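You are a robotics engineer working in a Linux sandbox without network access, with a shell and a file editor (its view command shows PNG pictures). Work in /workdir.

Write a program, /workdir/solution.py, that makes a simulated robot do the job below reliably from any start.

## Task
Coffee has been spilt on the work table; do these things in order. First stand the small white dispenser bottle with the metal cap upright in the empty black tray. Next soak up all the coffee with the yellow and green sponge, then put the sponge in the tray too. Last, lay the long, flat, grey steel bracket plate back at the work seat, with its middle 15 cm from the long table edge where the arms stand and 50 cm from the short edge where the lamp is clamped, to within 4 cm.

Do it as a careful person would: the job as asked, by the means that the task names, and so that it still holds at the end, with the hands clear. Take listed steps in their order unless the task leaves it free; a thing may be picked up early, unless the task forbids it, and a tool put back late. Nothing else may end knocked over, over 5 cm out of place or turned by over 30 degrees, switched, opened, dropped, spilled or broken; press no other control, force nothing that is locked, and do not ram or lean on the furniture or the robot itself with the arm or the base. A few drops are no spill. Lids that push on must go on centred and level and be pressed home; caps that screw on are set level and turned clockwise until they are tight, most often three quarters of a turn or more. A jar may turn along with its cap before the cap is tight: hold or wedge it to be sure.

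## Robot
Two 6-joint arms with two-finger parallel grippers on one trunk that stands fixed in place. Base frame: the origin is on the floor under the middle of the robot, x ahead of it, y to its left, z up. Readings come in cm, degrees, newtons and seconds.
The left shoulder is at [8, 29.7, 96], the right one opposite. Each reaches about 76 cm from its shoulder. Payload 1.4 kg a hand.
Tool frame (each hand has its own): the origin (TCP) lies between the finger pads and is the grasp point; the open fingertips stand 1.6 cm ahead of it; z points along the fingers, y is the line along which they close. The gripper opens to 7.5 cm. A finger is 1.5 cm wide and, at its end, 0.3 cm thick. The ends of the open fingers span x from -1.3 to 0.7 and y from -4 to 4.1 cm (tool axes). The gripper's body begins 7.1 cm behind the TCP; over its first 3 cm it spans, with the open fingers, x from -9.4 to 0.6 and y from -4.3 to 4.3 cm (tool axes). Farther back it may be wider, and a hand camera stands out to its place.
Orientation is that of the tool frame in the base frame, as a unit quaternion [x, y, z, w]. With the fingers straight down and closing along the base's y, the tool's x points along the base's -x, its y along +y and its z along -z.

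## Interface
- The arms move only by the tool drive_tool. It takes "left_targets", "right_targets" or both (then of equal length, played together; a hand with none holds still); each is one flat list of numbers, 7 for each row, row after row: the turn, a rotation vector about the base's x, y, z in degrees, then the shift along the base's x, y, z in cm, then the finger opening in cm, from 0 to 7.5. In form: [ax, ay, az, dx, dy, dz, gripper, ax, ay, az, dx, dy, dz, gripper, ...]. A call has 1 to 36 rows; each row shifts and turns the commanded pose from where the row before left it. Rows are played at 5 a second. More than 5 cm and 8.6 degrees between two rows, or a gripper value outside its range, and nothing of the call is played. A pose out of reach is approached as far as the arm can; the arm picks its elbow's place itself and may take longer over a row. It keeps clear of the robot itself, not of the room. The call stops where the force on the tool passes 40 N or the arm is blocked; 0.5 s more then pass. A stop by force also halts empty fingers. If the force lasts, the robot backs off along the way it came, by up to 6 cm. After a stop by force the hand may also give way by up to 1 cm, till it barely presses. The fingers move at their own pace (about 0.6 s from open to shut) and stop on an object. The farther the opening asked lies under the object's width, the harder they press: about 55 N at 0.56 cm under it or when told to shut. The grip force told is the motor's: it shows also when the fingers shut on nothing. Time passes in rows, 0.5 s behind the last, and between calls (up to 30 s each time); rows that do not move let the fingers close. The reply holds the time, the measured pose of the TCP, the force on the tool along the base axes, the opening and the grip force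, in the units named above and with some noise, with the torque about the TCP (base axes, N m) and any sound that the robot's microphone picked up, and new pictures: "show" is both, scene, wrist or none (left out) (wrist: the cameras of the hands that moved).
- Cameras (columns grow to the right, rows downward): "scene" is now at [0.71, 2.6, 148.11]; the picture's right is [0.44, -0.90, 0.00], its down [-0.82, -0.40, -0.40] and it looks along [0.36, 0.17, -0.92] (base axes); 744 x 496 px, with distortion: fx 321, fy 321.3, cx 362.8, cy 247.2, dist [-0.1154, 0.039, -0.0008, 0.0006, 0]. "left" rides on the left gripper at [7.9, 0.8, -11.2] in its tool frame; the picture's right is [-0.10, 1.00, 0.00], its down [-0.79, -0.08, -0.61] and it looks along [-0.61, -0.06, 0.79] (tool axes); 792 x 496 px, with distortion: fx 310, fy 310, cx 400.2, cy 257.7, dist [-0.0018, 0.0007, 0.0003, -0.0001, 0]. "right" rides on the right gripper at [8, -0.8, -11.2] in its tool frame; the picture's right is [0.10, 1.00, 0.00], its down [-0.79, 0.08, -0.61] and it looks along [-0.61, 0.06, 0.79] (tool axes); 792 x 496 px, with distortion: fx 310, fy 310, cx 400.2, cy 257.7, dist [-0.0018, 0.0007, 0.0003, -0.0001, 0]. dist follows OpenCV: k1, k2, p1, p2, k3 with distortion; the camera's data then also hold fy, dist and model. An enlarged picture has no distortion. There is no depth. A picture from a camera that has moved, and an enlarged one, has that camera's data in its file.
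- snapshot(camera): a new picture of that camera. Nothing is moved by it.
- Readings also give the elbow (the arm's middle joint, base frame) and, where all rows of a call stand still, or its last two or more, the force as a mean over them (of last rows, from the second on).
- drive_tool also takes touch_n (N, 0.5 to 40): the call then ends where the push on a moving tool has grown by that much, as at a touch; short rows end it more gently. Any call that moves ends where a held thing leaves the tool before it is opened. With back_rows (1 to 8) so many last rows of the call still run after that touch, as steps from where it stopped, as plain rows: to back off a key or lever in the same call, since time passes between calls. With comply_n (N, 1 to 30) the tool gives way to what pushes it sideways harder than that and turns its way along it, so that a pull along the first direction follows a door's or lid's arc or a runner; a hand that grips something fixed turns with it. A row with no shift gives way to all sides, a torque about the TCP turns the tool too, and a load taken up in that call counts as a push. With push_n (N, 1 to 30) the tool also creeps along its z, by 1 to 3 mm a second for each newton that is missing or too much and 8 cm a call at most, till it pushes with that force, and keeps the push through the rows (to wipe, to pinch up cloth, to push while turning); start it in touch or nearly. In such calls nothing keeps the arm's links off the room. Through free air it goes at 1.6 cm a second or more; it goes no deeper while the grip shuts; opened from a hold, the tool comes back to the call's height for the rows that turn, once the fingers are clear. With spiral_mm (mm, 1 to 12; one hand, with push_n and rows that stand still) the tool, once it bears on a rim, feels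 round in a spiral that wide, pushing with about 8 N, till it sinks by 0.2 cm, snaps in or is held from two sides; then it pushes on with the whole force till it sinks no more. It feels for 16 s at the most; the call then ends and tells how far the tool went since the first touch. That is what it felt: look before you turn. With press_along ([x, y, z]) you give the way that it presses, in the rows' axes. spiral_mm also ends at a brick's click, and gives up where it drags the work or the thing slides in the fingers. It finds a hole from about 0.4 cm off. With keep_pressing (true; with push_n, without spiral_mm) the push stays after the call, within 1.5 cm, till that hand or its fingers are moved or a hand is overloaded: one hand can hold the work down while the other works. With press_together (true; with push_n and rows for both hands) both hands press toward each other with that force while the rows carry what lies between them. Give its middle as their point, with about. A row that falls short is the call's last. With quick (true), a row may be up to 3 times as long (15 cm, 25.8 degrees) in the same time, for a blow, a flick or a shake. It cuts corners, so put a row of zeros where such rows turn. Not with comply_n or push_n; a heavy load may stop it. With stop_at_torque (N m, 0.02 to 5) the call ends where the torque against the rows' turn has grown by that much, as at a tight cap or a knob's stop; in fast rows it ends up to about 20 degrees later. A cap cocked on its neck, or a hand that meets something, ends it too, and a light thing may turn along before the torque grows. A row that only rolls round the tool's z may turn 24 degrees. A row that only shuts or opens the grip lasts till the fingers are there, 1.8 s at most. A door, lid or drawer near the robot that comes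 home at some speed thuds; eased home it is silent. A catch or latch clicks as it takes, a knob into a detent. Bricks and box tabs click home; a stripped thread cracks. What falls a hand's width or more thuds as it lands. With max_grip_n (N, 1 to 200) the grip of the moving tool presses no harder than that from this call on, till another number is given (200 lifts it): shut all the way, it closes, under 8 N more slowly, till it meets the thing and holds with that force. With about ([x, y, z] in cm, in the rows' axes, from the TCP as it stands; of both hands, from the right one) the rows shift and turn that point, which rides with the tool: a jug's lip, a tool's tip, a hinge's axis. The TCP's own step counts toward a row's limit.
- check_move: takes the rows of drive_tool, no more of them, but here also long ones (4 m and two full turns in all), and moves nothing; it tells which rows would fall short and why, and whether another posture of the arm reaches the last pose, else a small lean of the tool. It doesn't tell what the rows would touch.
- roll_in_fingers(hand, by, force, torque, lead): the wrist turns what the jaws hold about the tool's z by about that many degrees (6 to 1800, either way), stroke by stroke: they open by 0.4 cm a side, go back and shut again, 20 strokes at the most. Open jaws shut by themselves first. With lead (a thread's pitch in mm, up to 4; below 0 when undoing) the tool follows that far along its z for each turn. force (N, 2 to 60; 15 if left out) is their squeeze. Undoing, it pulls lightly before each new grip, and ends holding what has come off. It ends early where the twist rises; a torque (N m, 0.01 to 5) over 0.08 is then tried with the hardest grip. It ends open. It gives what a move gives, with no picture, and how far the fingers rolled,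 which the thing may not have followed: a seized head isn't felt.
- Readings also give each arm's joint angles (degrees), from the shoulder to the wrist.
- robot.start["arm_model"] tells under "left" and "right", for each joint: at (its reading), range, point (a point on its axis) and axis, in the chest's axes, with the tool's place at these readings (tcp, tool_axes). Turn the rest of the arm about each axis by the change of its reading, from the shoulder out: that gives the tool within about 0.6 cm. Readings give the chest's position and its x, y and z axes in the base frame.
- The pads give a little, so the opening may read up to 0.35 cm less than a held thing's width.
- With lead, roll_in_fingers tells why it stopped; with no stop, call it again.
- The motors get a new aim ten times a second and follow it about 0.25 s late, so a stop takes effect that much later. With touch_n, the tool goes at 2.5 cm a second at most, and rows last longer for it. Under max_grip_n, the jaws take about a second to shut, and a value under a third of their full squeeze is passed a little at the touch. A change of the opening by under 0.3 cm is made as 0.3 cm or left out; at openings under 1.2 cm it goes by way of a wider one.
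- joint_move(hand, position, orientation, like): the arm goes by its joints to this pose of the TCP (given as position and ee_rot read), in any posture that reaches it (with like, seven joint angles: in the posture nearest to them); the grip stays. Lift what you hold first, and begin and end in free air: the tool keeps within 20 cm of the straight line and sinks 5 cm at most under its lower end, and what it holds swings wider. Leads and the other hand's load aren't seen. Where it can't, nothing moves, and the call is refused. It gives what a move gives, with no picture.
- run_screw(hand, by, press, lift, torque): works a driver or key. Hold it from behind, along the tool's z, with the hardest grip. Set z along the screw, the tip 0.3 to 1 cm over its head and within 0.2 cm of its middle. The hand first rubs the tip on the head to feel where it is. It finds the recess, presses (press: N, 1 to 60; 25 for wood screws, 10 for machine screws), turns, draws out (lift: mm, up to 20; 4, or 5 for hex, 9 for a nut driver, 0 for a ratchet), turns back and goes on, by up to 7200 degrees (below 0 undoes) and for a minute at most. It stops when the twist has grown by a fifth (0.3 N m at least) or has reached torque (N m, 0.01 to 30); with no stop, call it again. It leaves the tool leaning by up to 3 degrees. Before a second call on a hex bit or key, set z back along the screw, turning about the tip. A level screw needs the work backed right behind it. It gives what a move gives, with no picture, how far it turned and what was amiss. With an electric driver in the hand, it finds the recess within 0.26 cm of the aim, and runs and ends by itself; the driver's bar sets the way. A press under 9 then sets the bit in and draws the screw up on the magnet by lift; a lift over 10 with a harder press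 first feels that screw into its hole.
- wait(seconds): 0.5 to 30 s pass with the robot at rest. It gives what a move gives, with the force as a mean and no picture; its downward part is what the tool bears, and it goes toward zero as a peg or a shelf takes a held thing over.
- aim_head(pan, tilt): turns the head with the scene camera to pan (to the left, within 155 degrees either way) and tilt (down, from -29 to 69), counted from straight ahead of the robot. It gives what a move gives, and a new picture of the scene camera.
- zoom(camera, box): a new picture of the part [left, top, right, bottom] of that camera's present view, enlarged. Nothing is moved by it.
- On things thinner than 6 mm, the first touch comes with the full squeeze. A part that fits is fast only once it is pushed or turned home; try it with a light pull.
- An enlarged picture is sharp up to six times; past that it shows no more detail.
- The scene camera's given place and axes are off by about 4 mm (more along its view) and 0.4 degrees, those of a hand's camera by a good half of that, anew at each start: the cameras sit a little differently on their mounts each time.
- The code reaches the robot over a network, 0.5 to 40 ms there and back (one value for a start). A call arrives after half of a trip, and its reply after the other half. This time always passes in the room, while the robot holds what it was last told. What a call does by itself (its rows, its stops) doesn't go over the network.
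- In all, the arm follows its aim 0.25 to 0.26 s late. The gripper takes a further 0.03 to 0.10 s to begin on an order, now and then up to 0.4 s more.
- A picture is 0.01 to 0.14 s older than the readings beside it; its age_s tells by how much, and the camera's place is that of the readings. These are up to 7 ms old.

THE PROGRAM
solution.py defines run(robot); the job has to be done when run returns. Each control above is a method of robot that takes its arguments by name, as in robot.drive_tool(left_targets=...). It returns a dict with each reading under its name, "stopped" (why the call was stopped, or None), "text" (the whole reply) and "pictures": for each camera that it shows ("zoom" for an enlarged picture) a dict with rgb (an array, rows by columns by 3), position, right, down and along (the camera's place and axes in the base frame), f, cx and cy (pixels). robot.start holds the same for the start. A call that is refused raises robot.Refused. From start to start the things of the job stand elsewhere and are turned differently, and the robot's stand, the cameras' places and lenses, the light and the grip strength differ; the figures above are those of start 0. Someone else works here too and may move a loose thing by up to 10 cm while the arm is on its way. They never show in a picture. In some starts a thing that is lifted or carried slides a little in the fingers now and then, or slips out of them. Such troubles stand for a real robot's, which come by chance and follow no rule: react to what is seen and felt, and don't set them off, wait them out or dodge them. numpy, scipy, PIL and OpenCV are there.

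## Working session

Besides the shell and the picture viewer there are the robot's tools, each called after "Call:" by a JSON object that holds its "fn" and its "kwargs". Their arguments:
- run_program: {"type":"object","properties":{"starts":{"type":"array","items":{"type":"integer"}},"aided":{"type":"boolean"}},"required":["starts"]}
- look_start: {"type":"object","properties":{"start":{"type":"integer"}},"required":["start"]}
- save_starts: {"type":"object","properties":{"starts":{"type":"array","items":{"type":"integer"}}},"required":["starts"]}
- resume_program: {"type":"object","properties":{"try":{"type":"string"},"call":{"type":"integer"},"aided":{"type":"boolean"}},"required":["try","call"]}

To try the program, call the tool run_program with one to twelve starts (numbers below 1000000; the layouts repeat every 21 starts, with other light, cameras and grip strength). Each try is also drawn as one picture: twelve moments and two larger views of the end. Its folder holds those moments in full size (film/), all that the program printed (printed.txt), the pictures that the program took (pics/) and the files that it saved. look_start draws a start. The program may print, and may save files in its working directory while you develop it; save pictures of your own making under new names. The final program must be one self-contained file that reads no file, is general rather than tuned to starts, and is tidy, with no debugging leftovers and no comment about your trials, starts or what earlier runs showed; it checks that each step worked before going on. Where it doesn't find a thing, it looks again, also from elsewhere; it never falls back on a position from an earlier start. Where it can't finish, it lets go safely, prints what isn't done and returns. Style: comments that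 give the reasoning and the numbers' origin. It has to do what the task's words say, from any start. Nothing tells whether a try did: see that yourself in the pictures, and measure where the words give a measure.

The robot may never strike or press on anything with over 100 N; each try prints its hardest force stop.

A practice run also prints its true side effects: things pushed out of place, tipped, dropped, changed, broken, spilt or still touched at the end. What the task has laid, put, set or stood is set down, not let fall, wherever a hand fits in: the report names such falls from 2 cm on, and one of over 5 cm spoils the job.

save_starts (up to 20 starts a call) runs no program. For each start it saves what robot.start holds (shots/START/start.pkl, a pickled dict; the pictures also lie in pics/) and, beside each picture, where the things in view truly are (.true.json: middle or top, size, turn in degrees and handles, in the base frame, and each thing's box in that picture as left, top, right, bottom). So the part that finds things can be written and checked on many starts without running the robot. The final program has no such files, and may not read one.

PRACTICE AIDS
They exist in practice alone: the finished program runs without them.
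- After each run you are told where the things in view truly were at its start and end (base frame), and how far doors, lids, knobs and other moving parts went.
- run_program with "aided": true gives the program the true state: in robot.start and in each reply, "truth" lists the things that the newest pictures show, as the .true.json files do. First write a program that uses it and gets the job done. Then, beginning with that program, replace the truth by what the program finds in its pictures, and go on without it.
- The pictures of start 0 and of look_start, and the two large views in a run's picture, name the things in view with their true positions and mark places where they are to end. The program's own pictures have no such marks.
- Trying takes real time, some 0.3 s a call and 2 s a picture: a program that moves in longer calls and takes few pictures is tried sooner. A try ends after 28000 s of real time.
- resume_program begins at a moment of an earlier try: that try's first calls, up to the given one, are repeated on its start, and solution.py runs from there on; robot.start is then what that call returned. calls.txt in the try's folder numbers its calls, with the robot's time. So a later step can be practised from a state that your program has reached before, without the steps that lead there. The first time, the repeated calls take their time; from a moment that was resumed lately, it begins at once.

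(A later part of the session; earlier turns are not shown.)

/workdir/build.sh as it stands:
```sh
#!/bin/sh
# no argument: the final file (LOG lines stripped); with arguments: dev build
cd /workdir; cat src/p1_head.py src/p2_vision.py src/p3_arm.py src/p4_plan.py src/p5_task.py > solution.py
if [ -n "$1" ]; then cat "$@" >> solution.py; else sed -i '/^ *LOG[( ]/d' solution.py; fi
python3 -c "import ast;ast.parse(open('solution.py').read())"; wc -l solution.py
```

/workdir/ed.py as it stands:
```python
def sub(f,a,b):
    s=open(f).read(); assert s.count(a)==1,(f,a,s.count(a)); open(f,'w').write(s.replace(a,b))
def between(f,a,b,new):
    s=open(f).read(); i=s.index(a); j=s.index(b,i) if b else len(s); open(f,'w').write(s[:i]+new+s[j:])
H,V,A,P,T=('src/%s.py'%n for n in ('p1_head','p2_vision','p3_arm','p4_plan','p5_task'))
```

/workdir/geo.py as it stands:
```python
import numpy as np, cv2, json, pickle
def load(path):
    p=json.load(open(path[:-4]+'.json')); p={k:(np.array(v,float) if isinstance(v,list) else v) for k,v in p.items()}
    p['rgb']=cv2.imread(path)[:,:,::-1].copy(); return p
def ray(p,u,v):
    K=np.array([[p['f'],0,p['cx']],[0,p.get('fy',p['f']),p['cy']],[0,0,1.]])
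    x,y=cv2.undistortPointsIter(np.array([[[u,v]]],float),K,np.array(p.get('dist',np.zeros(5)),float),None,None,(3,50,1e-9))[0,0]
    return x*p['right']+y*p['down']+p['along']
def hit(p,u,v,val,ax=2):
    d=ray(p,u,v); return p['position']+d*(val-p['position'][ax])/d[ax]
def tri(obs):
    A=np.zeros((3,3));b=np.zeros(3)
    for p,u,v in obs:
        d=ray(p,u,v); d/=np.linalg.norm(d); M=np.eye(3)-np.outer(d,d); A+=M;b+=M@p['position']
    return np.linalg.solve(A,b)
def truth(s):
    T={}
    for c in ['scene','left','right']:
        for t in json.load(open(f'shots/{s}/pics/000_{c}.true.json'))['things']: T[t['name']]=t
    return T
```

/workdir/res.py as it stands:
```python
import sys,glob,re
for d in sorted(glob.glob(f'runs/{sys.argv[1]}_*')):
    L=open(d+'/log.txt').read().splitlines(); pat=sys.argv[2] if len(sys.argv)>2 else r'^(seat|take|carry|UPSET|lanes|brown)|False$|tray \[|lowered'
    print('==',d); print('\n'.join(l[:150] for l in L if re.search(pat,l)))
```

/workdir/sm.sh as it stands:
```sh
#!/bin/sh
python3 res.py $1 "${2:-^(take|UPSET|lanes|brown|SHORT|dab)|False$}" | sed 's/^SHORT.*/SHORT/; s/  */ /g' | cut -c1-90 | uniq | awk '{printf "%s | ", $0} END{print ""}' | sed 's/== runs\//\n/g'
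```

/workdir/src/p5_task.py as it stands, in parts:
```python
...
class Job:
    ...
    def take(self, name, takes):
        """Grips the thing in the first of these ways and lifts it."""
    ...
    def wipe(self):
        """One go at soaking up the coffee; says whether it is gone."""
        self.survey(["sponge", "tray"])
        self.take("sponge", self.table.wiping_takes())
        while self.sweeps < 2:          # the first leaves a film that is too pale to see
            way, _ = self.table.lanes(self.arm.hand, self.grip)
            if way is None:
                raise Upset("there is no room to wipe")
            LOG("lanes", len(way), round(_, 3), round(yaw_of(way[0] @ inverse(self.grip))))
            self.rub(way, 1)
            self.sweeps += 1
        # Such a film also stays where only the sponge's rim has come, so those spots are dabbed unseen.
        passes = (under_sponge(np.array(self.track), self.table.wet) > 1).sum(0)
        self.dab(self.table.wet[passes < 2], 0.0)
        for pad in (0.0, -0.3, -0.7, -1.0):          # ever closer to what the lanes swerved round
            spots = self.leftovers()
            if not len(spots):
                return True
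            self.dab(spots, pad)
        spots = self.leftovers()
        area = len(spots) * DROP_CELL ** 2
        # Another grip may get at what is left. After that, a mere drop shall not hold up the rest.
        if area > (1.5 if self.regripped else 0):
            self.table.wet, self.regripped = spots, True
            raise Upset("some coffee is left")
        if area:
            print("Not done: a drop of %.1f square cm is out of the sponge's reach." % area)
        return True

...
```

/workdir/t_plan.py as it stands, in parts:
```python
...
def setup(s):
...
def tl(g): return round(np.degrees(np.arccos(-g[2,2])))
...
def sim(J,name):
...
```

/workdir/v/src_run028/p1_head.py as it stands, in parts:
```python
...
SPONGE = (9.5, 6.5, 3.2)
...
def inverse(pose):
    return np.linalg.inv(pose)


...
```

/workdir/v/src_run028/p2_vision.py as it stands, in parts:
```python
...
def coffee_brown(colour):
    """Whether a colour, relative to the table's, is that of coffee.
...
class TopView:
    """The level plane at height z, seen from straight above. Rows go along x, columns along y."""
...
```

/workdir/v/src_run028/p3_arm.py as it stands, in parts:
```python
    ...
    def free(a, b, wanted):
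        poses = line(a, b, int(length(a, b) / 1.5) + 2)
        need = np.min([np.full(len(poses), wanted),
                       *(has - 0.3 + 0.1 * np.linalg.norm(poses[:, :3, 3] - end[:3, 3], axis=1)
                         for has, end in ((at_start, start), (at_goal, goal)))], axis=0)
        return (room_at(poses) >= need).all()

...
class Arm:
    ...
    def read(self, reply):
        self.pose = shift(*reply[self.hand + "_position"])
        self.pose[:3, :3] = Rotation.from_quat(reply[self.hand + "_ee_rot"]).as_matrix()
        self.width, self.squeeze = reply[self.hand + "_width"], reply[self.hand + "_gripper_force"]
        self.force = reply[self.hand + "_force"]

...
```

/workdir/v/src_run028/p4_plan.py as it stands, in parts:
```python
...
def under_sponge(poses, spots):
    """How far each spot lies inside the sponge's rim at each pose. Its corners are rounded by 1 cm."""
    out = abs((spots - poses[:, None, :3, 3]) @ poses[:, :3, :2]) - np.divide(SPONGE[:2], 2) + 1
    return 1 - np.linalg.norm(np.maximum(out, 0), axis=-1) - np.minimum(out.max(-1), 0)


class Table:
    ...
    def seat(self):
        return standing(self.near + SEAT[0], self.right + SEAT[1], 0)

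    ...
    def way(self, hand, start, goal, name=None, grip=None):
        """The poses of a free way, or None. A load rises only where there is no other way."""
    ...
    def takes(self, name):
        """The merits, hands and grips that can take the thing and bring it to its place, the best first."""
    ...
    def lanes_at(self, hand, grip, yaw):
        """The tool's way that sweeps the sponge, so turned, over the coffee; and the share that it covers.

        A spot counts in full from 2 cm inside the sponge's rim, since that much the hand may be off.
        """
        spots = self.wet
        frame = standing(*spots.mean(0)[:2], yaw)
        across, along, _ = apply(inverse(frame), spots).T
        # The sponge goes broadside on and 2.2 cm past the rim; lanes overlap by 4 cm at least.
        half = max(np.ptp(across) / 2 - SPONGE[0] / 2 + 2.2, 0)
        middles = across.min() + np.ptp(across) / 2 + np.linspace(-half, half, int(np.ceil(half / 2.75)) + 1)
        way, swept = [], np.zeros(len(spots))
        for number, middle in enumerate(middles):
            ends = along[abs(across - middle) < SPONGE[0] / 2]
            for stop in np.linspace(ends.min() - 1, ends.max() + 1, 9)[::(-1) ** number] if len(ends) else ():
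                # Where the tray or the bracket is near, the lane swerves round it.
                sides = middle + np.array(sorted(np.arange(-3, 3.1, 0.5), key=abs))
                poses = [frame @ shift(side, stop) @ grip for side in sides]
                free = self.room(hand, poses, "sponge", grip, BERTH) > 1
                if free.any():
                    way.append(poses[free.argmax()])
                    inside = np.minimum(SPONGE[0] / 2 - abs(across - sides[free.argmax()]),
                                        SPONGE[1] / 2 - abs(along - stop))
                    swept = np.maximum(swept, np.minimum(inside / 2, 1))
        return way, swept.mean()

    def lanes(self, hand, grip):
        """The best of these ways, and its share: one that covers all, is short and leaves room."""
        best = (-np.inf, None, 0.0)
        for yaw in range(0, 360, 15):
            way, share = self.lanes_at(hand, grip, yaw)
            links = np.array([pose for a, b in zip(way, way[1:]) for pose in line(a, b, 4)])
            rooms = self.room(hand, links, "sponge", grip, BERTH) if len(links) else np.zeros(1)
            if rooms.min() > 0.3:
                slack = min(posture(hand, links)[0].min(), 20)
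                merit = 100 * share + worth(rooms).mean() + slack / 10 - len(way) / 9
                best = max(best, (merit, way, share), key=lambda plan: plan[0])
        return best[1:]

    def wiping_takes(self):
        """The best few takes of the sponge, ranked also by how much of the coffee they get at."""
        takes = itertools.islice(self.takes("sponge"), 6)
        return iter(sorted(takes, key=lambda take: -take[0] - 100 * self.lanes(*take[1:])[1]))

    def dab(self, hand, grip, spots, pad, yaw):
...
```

Call:
{"fn": "run_program", "kwargs": {"starts": [268,259,267,255]}}

```text
start 268: the program ran to its end; ended at 392 s after 392 calls; force stops 0; side effects: none; picture: runs/029_start268/film.png
truly, at the start (base frame, cm): alcohol dispenser middle [39.9, -14.1, 79.6], turned 167.0 degrees; parts tray top [53.4, 4.0, 75.4], turned -90.0 degrees; sponge middle [33.8, 30.9, 76.6]; steel bracket middle [29.1, -26.0, 75.1], turned 35.0 degrees; stained table front top [25.0, 12.0, 75.0], turned -90.0 degrees; pliers middle [29.9, 42.8, 75.8], turned -178.0 degrees; black parts tray middle [53.4, 4.0, 76.1], turned -90.0 degrees; lamp switch middle [42.5, -28.6, 78.2], turned to 12.0 degrees (shut -12.0, open 12.0); insulating tape middle [68.4, 17.0, 75.9], turned -90.0 degrees; keyboard flat lead end middle [37.0, 56.4, 78.3], turned to -0.0 degrees (shut -25.0, open 150.0); small screwdriver middle [56.1, 55.5, 76.7], turned 84.0 degrees; torch middle [70.4, 5.0, 77.2], turned -90.0 degrees; tweezers arm middle [52.0, 60.4, 76.1], turned to -0.0 degrees (shut 0.0, open 3.0)
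truly, at the end (base frame, cm): alcohol dispenser middle [50.7, -1.9, 80.0], turned -178.0 degrees; parts tray top [52.6, 4.0, 75.4], turned -88.0 degrees; sponge middle [54.5, 7.8, 77.0]; steel bracket middle [28.3, 16.5, 75.1], turned 159.0 degrees; stained table front top [25.0, 12.0, 75.0], turned -90.0 degrees; keyboard flat lead end middle [37.0, 56.4, 78.3], turned to -0.0 degrees (shut -25.0, open 150.0); keyboard flat lead middle [31.7, 54.6, 77.7], turned to -0.1 degrees (shut -25.0, open 150.0); big flat screwdriver middle [31.3, 71.0, 77.0], turned 65.0 degrees; new laptop keyboard middle [35.2, 69.3, 75.6], turned -90.0 degrees; laptop top case middle [32.1, 69.0, 75.6], turned -90.0 degrees; silicone repair mat middle [40.7, 68.3, 75.4], turned -90.0 degrees; steel pry tool middle [45.4, 65.6, 75.4], turned -92.0 degrees; black plastic strip middle [47.2, 71.8, 75.7], turned -106.0 degrees; plastic chip middle [49.5, 66.6, 75.3], turned -82.0 degrees; tweezers arm middle [52.0, 60.4, 76.1], turned to -0.0 degrees (shut 0.0, open 3.0); steel tweezers middle [52.0, 59.9, 75.6], turned -94.0 degrees
truly, parts that move: lamp switch turns from -12 (shut) to 12 (open) degrees: 12 at the start, 12 to 12 on the way, 12 at the end; keyboard flat lead end turns from -25 (shut) to 150 (open) degrees: -0 at the start, -0 to -0 on the way, -0 at the end; tweezers arm turns from 0 (shut) to 3 (open) degrees: -0 at the start, -0 to -0 on the way, -0 at the end; keyboard flat lead turns from -25 (shut) to 150 (open) degrees: -0.1 at the start, -0.1 to -0.1 on the way, -0.1 at the end
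Beginning the step again: the bottle is no longer where it was
The job is done.

start 259: the program ran to its end; ended at 439 s after 412 calls; force stops 0; side effects: none; picture: runs/029_start259/film.png
truly, at the start (base frame, cm): alcohol dispenser middle [46.9, -26.9, 79.6], turned 6.0 degrees; parts tray top [53.7, -4.5, 75.4], turned 97.0 degrees; sponge middle [38.8, 18.5, 76.6]; steel bracket middle [36.5, -6.0, 75.1], turned -148.0 degrees; stained table front top [25.0, 7.0, 75.0], turned -90.0 degrees; lamp switch middle [42.5, -33.6, 78.2], turned to 12.0 degrees (shut -12.0, open 12.0); pliers middle [29.9, 37.8, 75.8], turned -178.0 degrees; black parts tray middle [53.7, -4.5, 76.1], turned 97.0 degrees; keyboard flat lead middle [31.7, 49.6, 77.7], turned to -0.1 degrees (shut -25.0, open 150.0); keyboard flat lead end middle [37.0, 51.4, 78.3], turned to -0.0 degrees (shut -25.0, open 150.0); insulating tape middle [69.2, 12.0, 75.9], turned -90.0 degrees
truly, at the end (base frame, cm): alcohol dispenser middle [52.5, -11.7, 80.0], turned 100.0 degrees; parts tray top [53.7, -4.5, 75.4], turned 97.0 degrees; sponge middle [53.2, 0.3, 77.0]; steel bracket middle [30.2, 9.2, 75.1], turned -129.0 degrees; stained table front top [25.0, 7.0, 75.0], turned -90.0 degrees; big flat screwdriver middle [31.3, 66.0, 77.0], turned 65.0 degrees; keyboard flat lead end middle [37.0, 51.4, 78.3], turned to -0.0 degrees (shut -25.0, open 150.0); new laptop keyboard middle [35.2, 64.3, 75.6], turned -90.0 degrees; keyboard flat lead middle [31.7, 49.6, 77.7], turned to -0.1 degrees (shut -25.0, open 150.0); laptop top case middle [32.1, 64.0, 75.6], turned -90.0 degrees; silicone repair mat middle [40.7, 63.3, 75.4], turned -90.0 degrees;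 steel pry tool middle [45.4, 60.6, 75.4], turned -92.0 degrees; black plastic strip middle [47.2, 66.8, 75.7], turned -106.0 degrees; plastic chip middle [49.5, 61.6, 75.3], turned -82.0 degrees; tweezers arm middle [52.0, 55.4, 76.1], turned to -0.0 degrees (shut 0.0, open 3.0); steel tweezers middle [52.0, 54.9, 75.6], turned -94.0 degrees
truly, parts that move: lamp switch turns from -12 (shut) to 12 (open) degrees: 12 at the start, 12 to 12 on the way, 12 at the end; keyboard flat lead turns from -25 (shut) to 150 (open) degrees: -0.1 at the start, -0.1 to -0.1 on the way, -0.1 at the end; keyboard flat lead end turns from -25 (shut) to 150 (open) degrees: -0 at the start, -0 to -0 on the way, -0 at the end; tweezers arm turns from 0 (shut) to 3 (open) degrees: -0 at the start, -0 to -0 on the way, -0 at the end; kitchen scale tare button slides from 0 (shut) to 2 (open) mm: -0 at the start, -0 to -0 on the way, -0 at the end
The job is done.

start 267: the program ran to its end; ended at 414 s after 395 calls; force stops 0; side effects: none; picture: runs/029_start267/film.png
truly, at the start (base frame, cm): alcohol dispenser middle [43.3, -13.1, 79.6], turned 13.0 degrees; parts tray top [50.3, 7.4, 75.4], turned -2.0 degrees; sponge middle [37.1, 36.3, 76.6]; steel bracket middle [26.6, -16.8, 75.1], turned -174.0 degrees; stained table front top [30.0, 17.0, 75.0], turned -90.0 degrees; lamp switch middle [47.5, -23.6, 78.2], turned to 12.0 degrees (shut -12.0, open 12.0); pliers middle [34.9, 47.8, 75.8], turned -178.0 degrees; black parts tray middle [50.3, 7.4, 76.1], turned -2.0 degrees; keyboard flat lead middle [36.7, 59.6, 77.7], turned to -0.1 degrees (shut -25.0, open 150.0); keyboard flat lead end middle [42.0, 61.4, 78.3], turned to -0.0 degrees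 (shut -25.0, open 150.0); insulating tape middle [70.0, 26.1, 75.9], turned -90.0 degrees
truly, at the end (base frame, cm): alcohol dispenser middle [55.9, 6.8, 80.0], turned 92.0 degrees; parts tray top [50.3, 7.4, 75.4], turned -2.0 degrees; sponge middle [44.7, 6.7, 77.0]; steel bracket middle [34.7, 20.4, 75.1], turned 170.0 degrees; stained table front top [30.0, 17.0, 75.0], turned -90.0 degrees; keyboard flat lead middle [36.7, 59.6, 77.7], turned to -0.1 degrees (shut -25.0, open 150.0); keyboard flat lead end middle [42.0, 61.4, 78.3], turned to -0.0 degrees (shut -25.0, open 150.0); big flat screwdriver middle [36.3, 76.0, 77.0], turned 65.0 degrees; pliers middle [34.9, 47.8, 75.8], turned -178.0 degrees; laptop top case middle [37.1, 74.0, 75.6], turned -90.0 degrees; new laptop keyboard middle [40.2, 74.3, 75.6], turned -90.0 degrees; steel pry tool middle [50.4, 70.6, 75.4], turned -92.0 degrees; silicone repair mat middle [45.7, 73.3, 75.4], turned -90.0 degrees; tweezers arm middle [57.1, 65.4, 76.1], turned to -0.0 degrees (shut 0.0, open 3.0); plastic chip middle [54.5, 71.6, 75.3], turned -82.0 degrees; steel tweezers middle [57.0, 64.9, 75.6], turned -94.0 degrees
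truly, parts that move: lamp switch turns from -12 (shut) to 12 (open) degrees: 12 at the start, 12 to 12 on the way, 12 at the end; keyboard flat lead turns from -25 (shut) to 150 (open) degrees: -0.1 at the start, -0.1 to -0.1 on the way, -0.1 at the end; keyboard flat lead end turns from -25 (shut) to 150 (open) degrees: -0 at the start, -0 to -0 on the way, -0 at the end; tweezers arm turns from 0 (shut) to 3 (open) degrees: -0 at the start, -0 to -0 on the way, -0 at the end; kitchen scale tare button slides from 0 (shut) to 2 (open) mm: -0 at the start, -0 to -0 on the way, -0 at the end
The job is done.

start 255: the program ran to its end; ended at 404 s after 377 calls; force stops 0; side effects: none; picture: runs/029_start255/film.png
truly, at the start (base frame, cm): alcohol dispenser middle [36.6, -26.4, 79.6], turned -77.0 degrees; parts tray top [50.0, 2.2, 75.4], turned -90.0 degrees; sponge middle [44.0, 28.2, 76.6]; steel bracket middle [29.9, -7.2, 75.1], turned 62.0 degrees; stained table front top [25.0, 17.0, 75.0], turned -90.0 degrees; lamp switch middle [42.5, -23.6, 78.2], turned to 12.0 degrees (shut -12.0, open 12.0); pliers middle [29.9, 47.8, 75.8], turned -178.0 degrees; black parts tray middle [50.0, 2.2, 76.1], turned -90.0 degrees; insulating tape middle [65.0, 15.2, 75.9], turned -90.0 degrees; keyboard flat lead middle [31.7, 59.6, 77.7], turned to -0.1 degrees (shut -25.0, open 150.0); keyboard flat lead end middle [37.0, 61.4, 78.3], turned to -0.0 degrees (shut -25.0, open 150.0)
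truly, at the end (base frame, cm): alcohol dispenser middle [47.4, -4.6, 80.0], turned -89.0 degrees; parts tray top [48.8, 2.3, 75.4], turned -88.0 degrees; sponge middle [49.8, 5.5, 77.0]; steel bracket middle [29.9, 20.1, 75.1], turned 58.0 degrees; stained table front top [25.0, 17.0, 75.0], turned -90.0 degrees; keyboard flat lead end middle [37.0, 61.4, 78.3], turned to -0.0 degrees (shut -25.0, open 150.0); keyboard flat lead middle [31.7, 59.6, 77.7], turned to -0.1 degrees (shut -25.0, open 150.0); big flat screwdriver middle [31.3, 76.0, 77.0], turned 65.0 degrees; pliers middle [29.9, 47.8, 75.8], turned -178.0 degrees; laptop top case middle [32.1, 74.0, 75.6], turned -90.0 degrees; new laptop keyboard middle [35.2, 74.3, 75.6], turned -90.0 degrees; steel pry tool middle [45.4, 70.6, 75.4], turned -92.0 degrees; silicone repair mat middle [40.7, 73.3, 75.4], turned -90.0 degrees; tweezers arm middle [52.1, 65.4, 76.1], turned to -0.0 degrees (shut 0.0, open 3.0); steel tweezers middle [52.0, 64.9, 75.6], turned -94.0 degrees; plastic chip middle [49.5, 71.6, 75.3], turned -82.0 degrees
truly, parts that move: lamp switch turns from -12 (shut) to 12 (open) degrees: 12 at the start, 12 to 12 on the way, 12 at the end; keyboard flat lead turns from -25 (shut) to 150 (open) degrees: -0.1 at the start, -0.1 to -0.1 on the way, -0.1 at the end; keyboard flat lead end turns from -25 (shut) to 150 (open) degrees: -0 at the start, -0 to -0 on the way, -0 at the end; tweezers arm turns from 0 (shut) to 3 (open) degrees: -0 at the start, -0 to -0 on the way, -0 at the end
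Beginning the step again: the bracket is no longer where it was
The job is done.
```

```bash
cd /workdir; ./sm.sh 029; python3 film.py 029; for s in 268 255; do grep -E '^(found tray|  tray|take|carry|  lowered)' runs/029_start$s/log.txt | cut -c1-50 | tr '\n' '|'; echo; done
```

```text
029_start255 | take bottle right 30 | take sponge left 35 | lanes 20 0.976 -105 | dab 78 [22.2 20. ] [24.2 21. ] -105 0.7 | brown 0 [] | take bracket left 10 |  sight -0.03 False | UPSET the bracket is no longer where it was | take bracket left 0 | 
029_start259 | take bottle right 25 | take sponge left 40 | lanes 18 0.945 60 | dab 73 [28.6 3. ] [28.6 4. ] 45 1.6 | dab 1 [30.6 4.2] [29.6 6.8] 120 2.1 | brown 0 [] | take bracket right 0 | 
029_start267 | take bottle left 40 | take sponge left 0 | lanes 27 0.94 -15 | dab 25 [36.4 15.8] [32.9 15.8] -15 0.9 | brown 0 [] | take bracket left 30 | 
029_start268 | take bottle right 35 |  sight -0.11 False | UPSET the bottle is no longer where it was | take bottle right 30 | take sponge left 0 | lanes 24 0.999 -60 | brown 0 [] | take bracket right 20 | 
found tray [54.1  4.3 74.4] 90|take bottle right 35|found tray [54.   4.3 74.4] 90|take bottle right 30|carry bottle [51.6 -1.7 75.4] 90|  tray [-0.1  0.7  0.1 -0.3 -0.  -0.4]|  lowered 75.52 2.7 [5.5, 3.8, 7.8]|found tray [54.   4.3 74.4] 90|found tray [54.   4.3 74.4] 90|take sponge left 0|carry sponge [38.  27.5 75. ] -60|carry sponge [54.   8.3 75.4] 90|  tray [ 0.2  0.5 -0.3 -0.  -0.  -0.5]|  lowered 75.2 1.1 [-2.5, 1.6, 5.6]|found tray [53.2  4.3 74.4] 92|found tray [53.2  4.3 74.4] 92|take bracket right 20|carry bracket [29.  15.5 75. ] -110|  lowered 75.18 1.5 [0.5, 2.4, 8.4]|found tray [53.2  4.3 74.4] 92|found tray [53.2  4.3 74.4] 92|
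found tray [51.   1.9 74.9] 90|take bottle right 30|carry bottle [48.5 -4.1 75.4] 0|  tray [-0.1  0.4  0.3 -0.3  0.   0.2]|  lowered 75.52 2.4 [-4.2, -2.7, 5.1]|found tray [51.   2.  74.9] 90|found tray [51.   1.9 74.8] 90|take sponge left 35|carry sponge [38.6 31.5 75. ] -60|carry sponge [51.   5.9 75.4] -90|  tray [ 0.   0.1 -0.4 -0.1 -0.1 -0.1]|  lowered 75.58 1.3 [-7.7, 3.0, 5.7]|found tray [49.8  2.  74.9] 93|found tray [49.8  2.  74.9] 93|take bracket left 10|found tray [49.8  2.  74.9] 93|take bracket left 0|carry bracket [29.6 19.5 75. ] 150|  lowered 74.91 0.4 [-4.2, 1.2, 5.2]|found tray [49.8  2.  74.9] 93|found tray [49.8  2.  74.9] 93|
```

View /workdir/v/a.png

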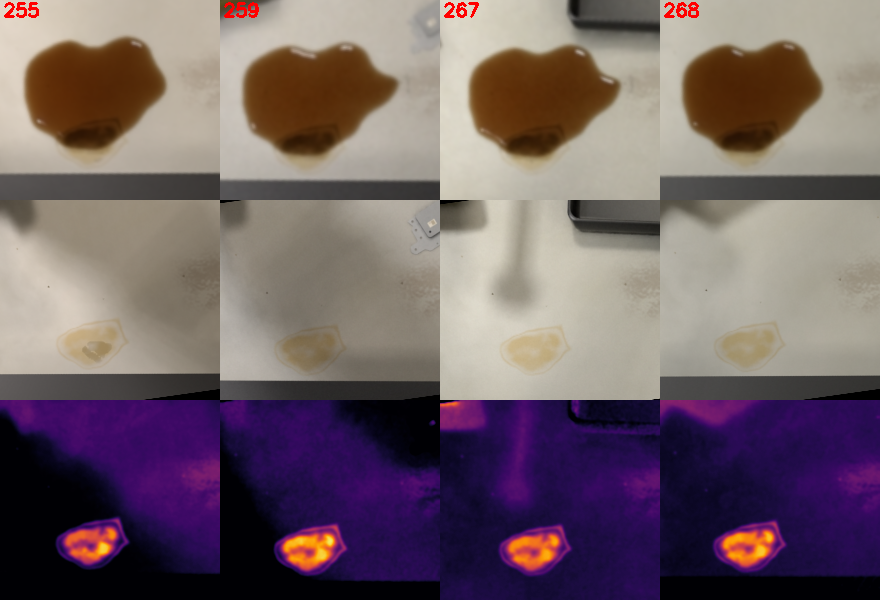

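```bash
cd /workdir && awk '/^carry sponge \[51/{f=1} f{print} /^found/{if(f)exit}' runs/029_start255/log.txt | grep -v fit | tail -14 | head -11 | cut -c1-100
cat > t_wt.py <<'E'
exec(open('t_plan.py').read().split("if __name__")[0])
for s in map(int,sys.argv[1:]):
    J=setup(s); B=J.table; sim(J,'bottle')
    B.spill=B.wet=B.spill+[-0.3,0,0]
    print(s,' '.join(f'{h[0]}{tl(g)}{"+" if g[1,1]>0 else "-"}:{m:.0f}/{B.lanes(h,g)[1]:.3f}' for m,h,g in B.takes('sponge')),flush=True)
E
(python3 t_wt.py 3 5 > v/l1.txt & python3 t_wt.py 7 16 > v/l2.txt; wait); cat v/l1.txt v/l2.txt
```

```text
    . l 1 [50.3  6.2 77.9] [-0.1  0.1  0.  -0.1  0.   1.4] 3.95 [-4.0, 2.1, 1.3]
    . l 1 [50.3  6.1 77.6] [-0.   0.2 -0.1 -0.1 -0.   1.4] 3.95 [-4.3, 1.5, 2.3]
    . l 1 [50.6  6.  77.5] [-0.3 -0.6 -0.1  0.2 -0.2  1.8] 3.95 [0.9, 0.0, 1.5]
    . l 1 [50.5  6.  77.2] [-0.3 -0.6 -0.1  0.1 -0.1  1.9] 3.95 [-7.8, 2.9, 1.7]
    . l 1 [50.6  6.1 77.2] [-0.3 -0.4 -0.   0.2 -0.   2.3] 3.95 [-5.2, 1.4, 2.4]
    . l 1 [50.6  6.1 77.1] [-0.3 -0.4 -0.   0.2 -0.1  2.6] 3.95 [0.4, 0.3, 3.4]
    . l 1 [50.6  6.1 77. ] [-0.3 -0.4 -0.   0.2 -0.1  2.9] 3.95 [-2.1, 0.3, 4.7]
    . l 1 [50.6  6.  76.9] [-0.3 -0.2 -0.1  0.2 -0.1  3.2] 3.95 [-7.7, 3.0, 5.7]
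  lowered 75.58 1.3 [-7.7, 3.0, 5.7]
    . l 1 [50.6  6.1 77. ] [-0.3 -0.1 -0.1  0.1 -0.1  2. ] 3.95 [-0.5, -0.7, 0.5]
    . l 3 [50.8  6.  77.1] [-0.3 -0.7 -0.1  0.4 -0.2  2.1] 7.45 [0.9, 0.3, 1.4]
3 l20+:11/0.885 l30+:11/0.950 l35+:10/0.943 l10+:10/0.924 l40+:9/0.967 l0+:9/1.000 l45+:7/0.973
5 l30+:11/0.956 l35+:11/0.980 l20+:11/0.877 l40+:10/0.984 l10+:9/0.921 l45+:7/0.973 l0-:2/1.000 l0+:1/1.000
7 l35+:10/0.965 l30+:10/0.958 l40+:10/0.965 l45+:7/0.943 l20+:6/0.860 r40-:1/0.966 l0+:-9/0.970 l10+:-9/0.883
16 l20+:10/0.885 l30+:8/0.956 l0+:8/1.000 l10+:7/0.924 l35+:5/0.981
```

```bash
cd /workdir && cp -r src v/src_run029 && python3 - <<'E'
from ed import *
sub(P,'''    """How far each spot lies inside the sponge's rim at each pose. Its corners are rounded by 1 cm."""
    out = abs((spots - poses[:, None, :3, 3]) @ poses[:, :3, :2]) - np.divide(SPONGE[:2], 2) + 1
''','''    """How far each spot lies inside the rim of the sponge's sole, at each pose.

    The sole's corners are rounded by 1 cm, and the fingers' squeeze narrows it to about 5 cm.
    """
    out = abs((spots - poses[:, None, :3, 3]) @ poses[:, :3, :2]) - np.divide([SPONGE[0], 5], 2) + 1
''')
between(P,'''                if free.any():
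                    way.append''','''    def lanes(self''','''                way += [poses[free.argmax()]] if free.any() else []
        if not way:
            return way, 0.0
        return way, np.clip(under_sponge(way @ inverse(grip), spots).max(0) / 2, 0, 1).mean()

''')
sub(P,"way, swept = [], np.zeros(len(spots))","way = []")
E
cat > t_wt.py <<'E'
exec(open('t_plan.py').read().split("if __name__")[0])
from geo import load
import glob,json,re
fs=sorted(glob.glob('runs/029_start267/pics/*_zoom.png')); p=load(fs[0]); top=TopView(p,(22,45,5,30),0.25)
m=coffee_brown(top.colour); lab,n=ndimage.label(m); m=lab==1+np.bincount(lab.ravel())[1:].argmax(); SP=np.c_[top.xy[m]-[34,20],np.zeros(m.sum())]
if __name__=='__main__':
  for s in map(int,sys.argv[1:]):
    J=setup(s); B=J.table; sim(J,'bottle'); B.spill=B.wet=SP+B.seat[:3,3]; t0=time.time()
    print(s,' '.join(f'{h[0]}{tl(g)}{"+" if g[1,1]>0 else "-"}:{m:.0f}/{B.lanes(h,g)[1]*1000:.0f}' for m,h,g in B.takes('sponge')),round(time.time()-t0),flush=True)
E
(python3 t_wt.py 3 5 0 1 2 4 6 8 9 10 11 > v/l1.txt & python3 t_wt.py 7 16 12 13 14 15 17 18 19 20 > v/l2.txt; wait); cat v/l1.txt v/l2.txt
```

```text
3 l20+:11/862 l30+:11/916 l35+:10/928 l10+:10/912 l40+:9/935 l0+:9/960 l45+:7/939 11
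5 l30+:11/923 l35+:11/941 l20+:11/862 l40+:10/941 l10+:9/912 l45+:7/937 l0-:2/960 l0+:1/960 17
0 l20+:12/975 l30+:12/975 l35+:11/975 l40+:10/975 l10+:10/975 l0+:8/975 l45+:7/975 12
1 l30+:9/975 l35+:8/975 l20+:8/975 l40+:7/975 l0-:5/975 l45+:4/972 l10+:3/975 11
2 l30+:11/970 l20+:10/970 l35+:9/970 l20-:7/970 l40+:6/970 l0+:6/971 l10+:5/971 l10-:5/971 l0-:5/971 21
4 l30+:11/917 l20+:11/914 l35+:10/915 l40+:9/909 l10+:8/914 l0+:8/914 l45+:7/909 14
6 l35+:-10/975 l30+:-11/975 l40+:-12/975 l45+:-15/975 l20+:-17/975 9
8 l10+:11/932 l0+:11/932 l20+:11/903 l30+:11/900 l35+:11/897 l40+:9/895 l45+:7/894 14
9 l30+:10/948 l35+:10/948 l20+:9/948 l40+:9/948 l20-:8/948 l0-:7/948 l45+:6/948 l0+:5/948 l30-:5/948 l10+:-9/948 l10-:-9/948 21
10 l20+:11/975 l30+:10/975 l10+:10/975 l35+:10/975 l0+:9/975 l40+:9/975 l45+:7/975 14
11 l45+:3/975 l40+:0/975 4
7 l35+:10/865 l30+:10/853 l40+:10/873 l45+:7/875 l20+:6/828 r40-:1/953 l0+:-9/953 l10+:-9/898 12
16 l20+:10/862 l30+:8/923 l0+:8/960 l10+:7/912 l35+:5/941 8
12 l35+:10/975 l30+:10/975 l40+:9/975 l20+:9/975 l45+:7/975 l0+:-8/974 l10+:-9/974 12
13 l30+:10/943 l35+:10/943 l20+:10/943 l40+:9/943 l45+:7/943 l10+:4/943 9
14 l35+:9/975 l30+:9/975 l40+:8/975 l45+:6/975 l20+:4/975 l10+:-11/974 10
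15 l20+:11/857 l30+:11/829 l35+:11/826 l0+:10/873 l10+:10/876 l40+:10/825 l45+:7/829 14
17 l0+:11/952 l30+:11/952 l20+:11/952 l35+:10/952 l10+:10/958 l40+:9/952 l45+:6/952 14
18 l20+:11/726 l30+:11/721 l35+:11/715 l10+:11/794 l40+:10/715 l0+:10/793 l45+:7/708 19
19 l35+:10/975 l30+:10/975 l40+:9/975 l45+:7/975 l20+:-10/975 l10+:-19/975 12
20 l35+:5/975 l30+:2/975 l45+:1/975 l0+:-8/975 l10+:-9/975 l0-:-9/975 l20+:-9/975 l10-:-11/975 l40+:-11/975 18
```

```bash
cd /workdir && python3 - <<'E'
from ed import *
sub(P,"spots).max(0) / 2, 0, 1).mean()","spots).max(0) / 1.5, 0, 1).mean()")
sub(P,"A spot counts in full from 2 cm inside the sponge's rim, since that much the hand may be off.","A spot counts in full from 1.5 cm inside the sponge's rim, since that much the hand may be off.")
sub(P,'''        """The best few takes of the sponge, ranked also by how much of the coffee they get at."""
        takes = itertools.islice(self.takes("sponge"), 6)
        return iter(sorted(takes, key=lambda take: -take[0] - 100 * self.lanes(*take[1:])[1]))
''','''        """The takes of the sponge, ranked also by the coffee they get at: 2 % are worth a change of grip."""
        return iter(sorted(self.takes("sponge"), key=lambda take: -take[0] - 1000 * self.lanes(*take[1:])[1]))
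''')
sub(T,"self.table.wet) > 1).sum(0)","self.table.wet) > 0.7).sum(0)")
E
sed -n '/def lanes_at/,/def wiping_takes/p' src/p4_plan.py; (python3 t_wt.py 3 5 0 4 8  > v/l1.txt & python3 t_wt.py 7 16 15 18 > v/l2.txt; wait); cat v/l1.txt v/l2.txt; ./build.sh dev.py
```

```text
    def lanes_at(self, hand, grip, yaw):
        """The tool's way that sweeps the sponge, so turned, over the coffee; and the share that it covers.

        A spot counts in full from 1.5 cm inside the sponge's rim, since that much the hand may be off.
        """
        spots = self.wet
        frame = standing(*spots.mean(0)[:2], yaw)
        across, along, _ = apply(inverse(frame), spots).T
        # The sponge goes broadside on and 2.2 cm past the rim; lanes overlap by 4 cm at least.
        half = max(np.ptp(across) / 2 - SPONGE[0] / 2 + 2.2, 0)
        middles = across.min() + np.ptp(across) / 2 + np.linspace(-half, half, int(np.ceil(half / 2.75)) + 1)
        way = []
        for number, middle in enumerate(middles):
            ends = along[abs(across - middle) < SPONGE[0] / 2]
            for stop in np.linspace(ends.min() - 1, ends.max() + 1, 9)[::(-1) ** number] if len(ends) else ():
                # Where the tray or the bracket is near, the lane swerves round it.
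                sides = middle + np.array(sorted(np.arange(-3, 3.1, 0.5), key=abs))
                poses = [frame @ shift(side, stop) @ grip for side in sides]
                free = self.room(hand, poses, "sponge", grip, BERTH) > 1
                way += [poses[free.argmax()]] if free.any() else []
        if not way:
            return way, 0.0
        return way, np.clip(under_sponge(way @ inverse(grip), spots).max(0) / 1.5, 0, 1).mean()

    def lanes(self, hand, grip):
        """The best of these ways, and its share: one that covers all, is short and leaves room."""
        best = (-np.inf, None, 0.0)
        for yaw in range(0, 360, 15):
            way, share = self.lanes_at(hand, grip, yaw)
            links = np.array([pose for a, b in zip(way, way[1:]) for pose in line(a, b, 4)])
            rooms = self.room(hand, links, "sponge", grip, BERTH) if len(links) else np.zeros(1)
            if rooms.min() > 0.3:
                slack = min(posture(hand, links)[0].min(), 20)
                merit = 100 * share + worth(rooms).mean() + slack / 10 - len(way) / 9
                best = max(best, (merit, way, share), key=lambda plan: plan[0])
        return best[1:]

    def wiping_takes(self):
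3 l20+:11/914 l30+:11/960 l35+:10/972 l10+:10/960 l40+:9/978 l0+:9/996 l45+:7/982 14
5 l30+:11/975 l35+:11/990 l20+:11/920 l40+:10/990 l10+:9/958 l45+:7/979 l0-:2/995 l0+:1/995 21
0 l20+:12/1000 l30+:12/1000 l35+:11/1000 l40+:10/1000 l10+:10/1000 l0+:8/1000 l45+:7/1000 15
4 l30+:11/985 l20+:11/985 l35+:10/983 l40+:9/977 l10+:8/985 l0+:8/985 l45+:7/977 15
8 l10+:11/998 l0+:11/999 l20+:11/951 l30+:11/950 l35+:11/949 l40+:9/949 l45+:7/947 14
7 l35+:10/923 l30+:10/912 l40+:10/929 l45+:7/930 l20+:6/886 r40-:1/990 l0+:-9/990 l10+:-9/950 15
16 l20+:10/920 l30+:8/975 l0+:8/995 l10+:7/958 l35+:5/990 11
15 l20+:11/907 l30+:11/878 l35+:11/877 l0+:10/941 l10+:10/940 l40+:10/876 l45+:7/879 15
18 l20+:11/797 l30+:11/783 l35+:11/779 l10+:11/858 l40+:10/777 l0+:10/859 l45+:7/759 20
1540 solution.py
```

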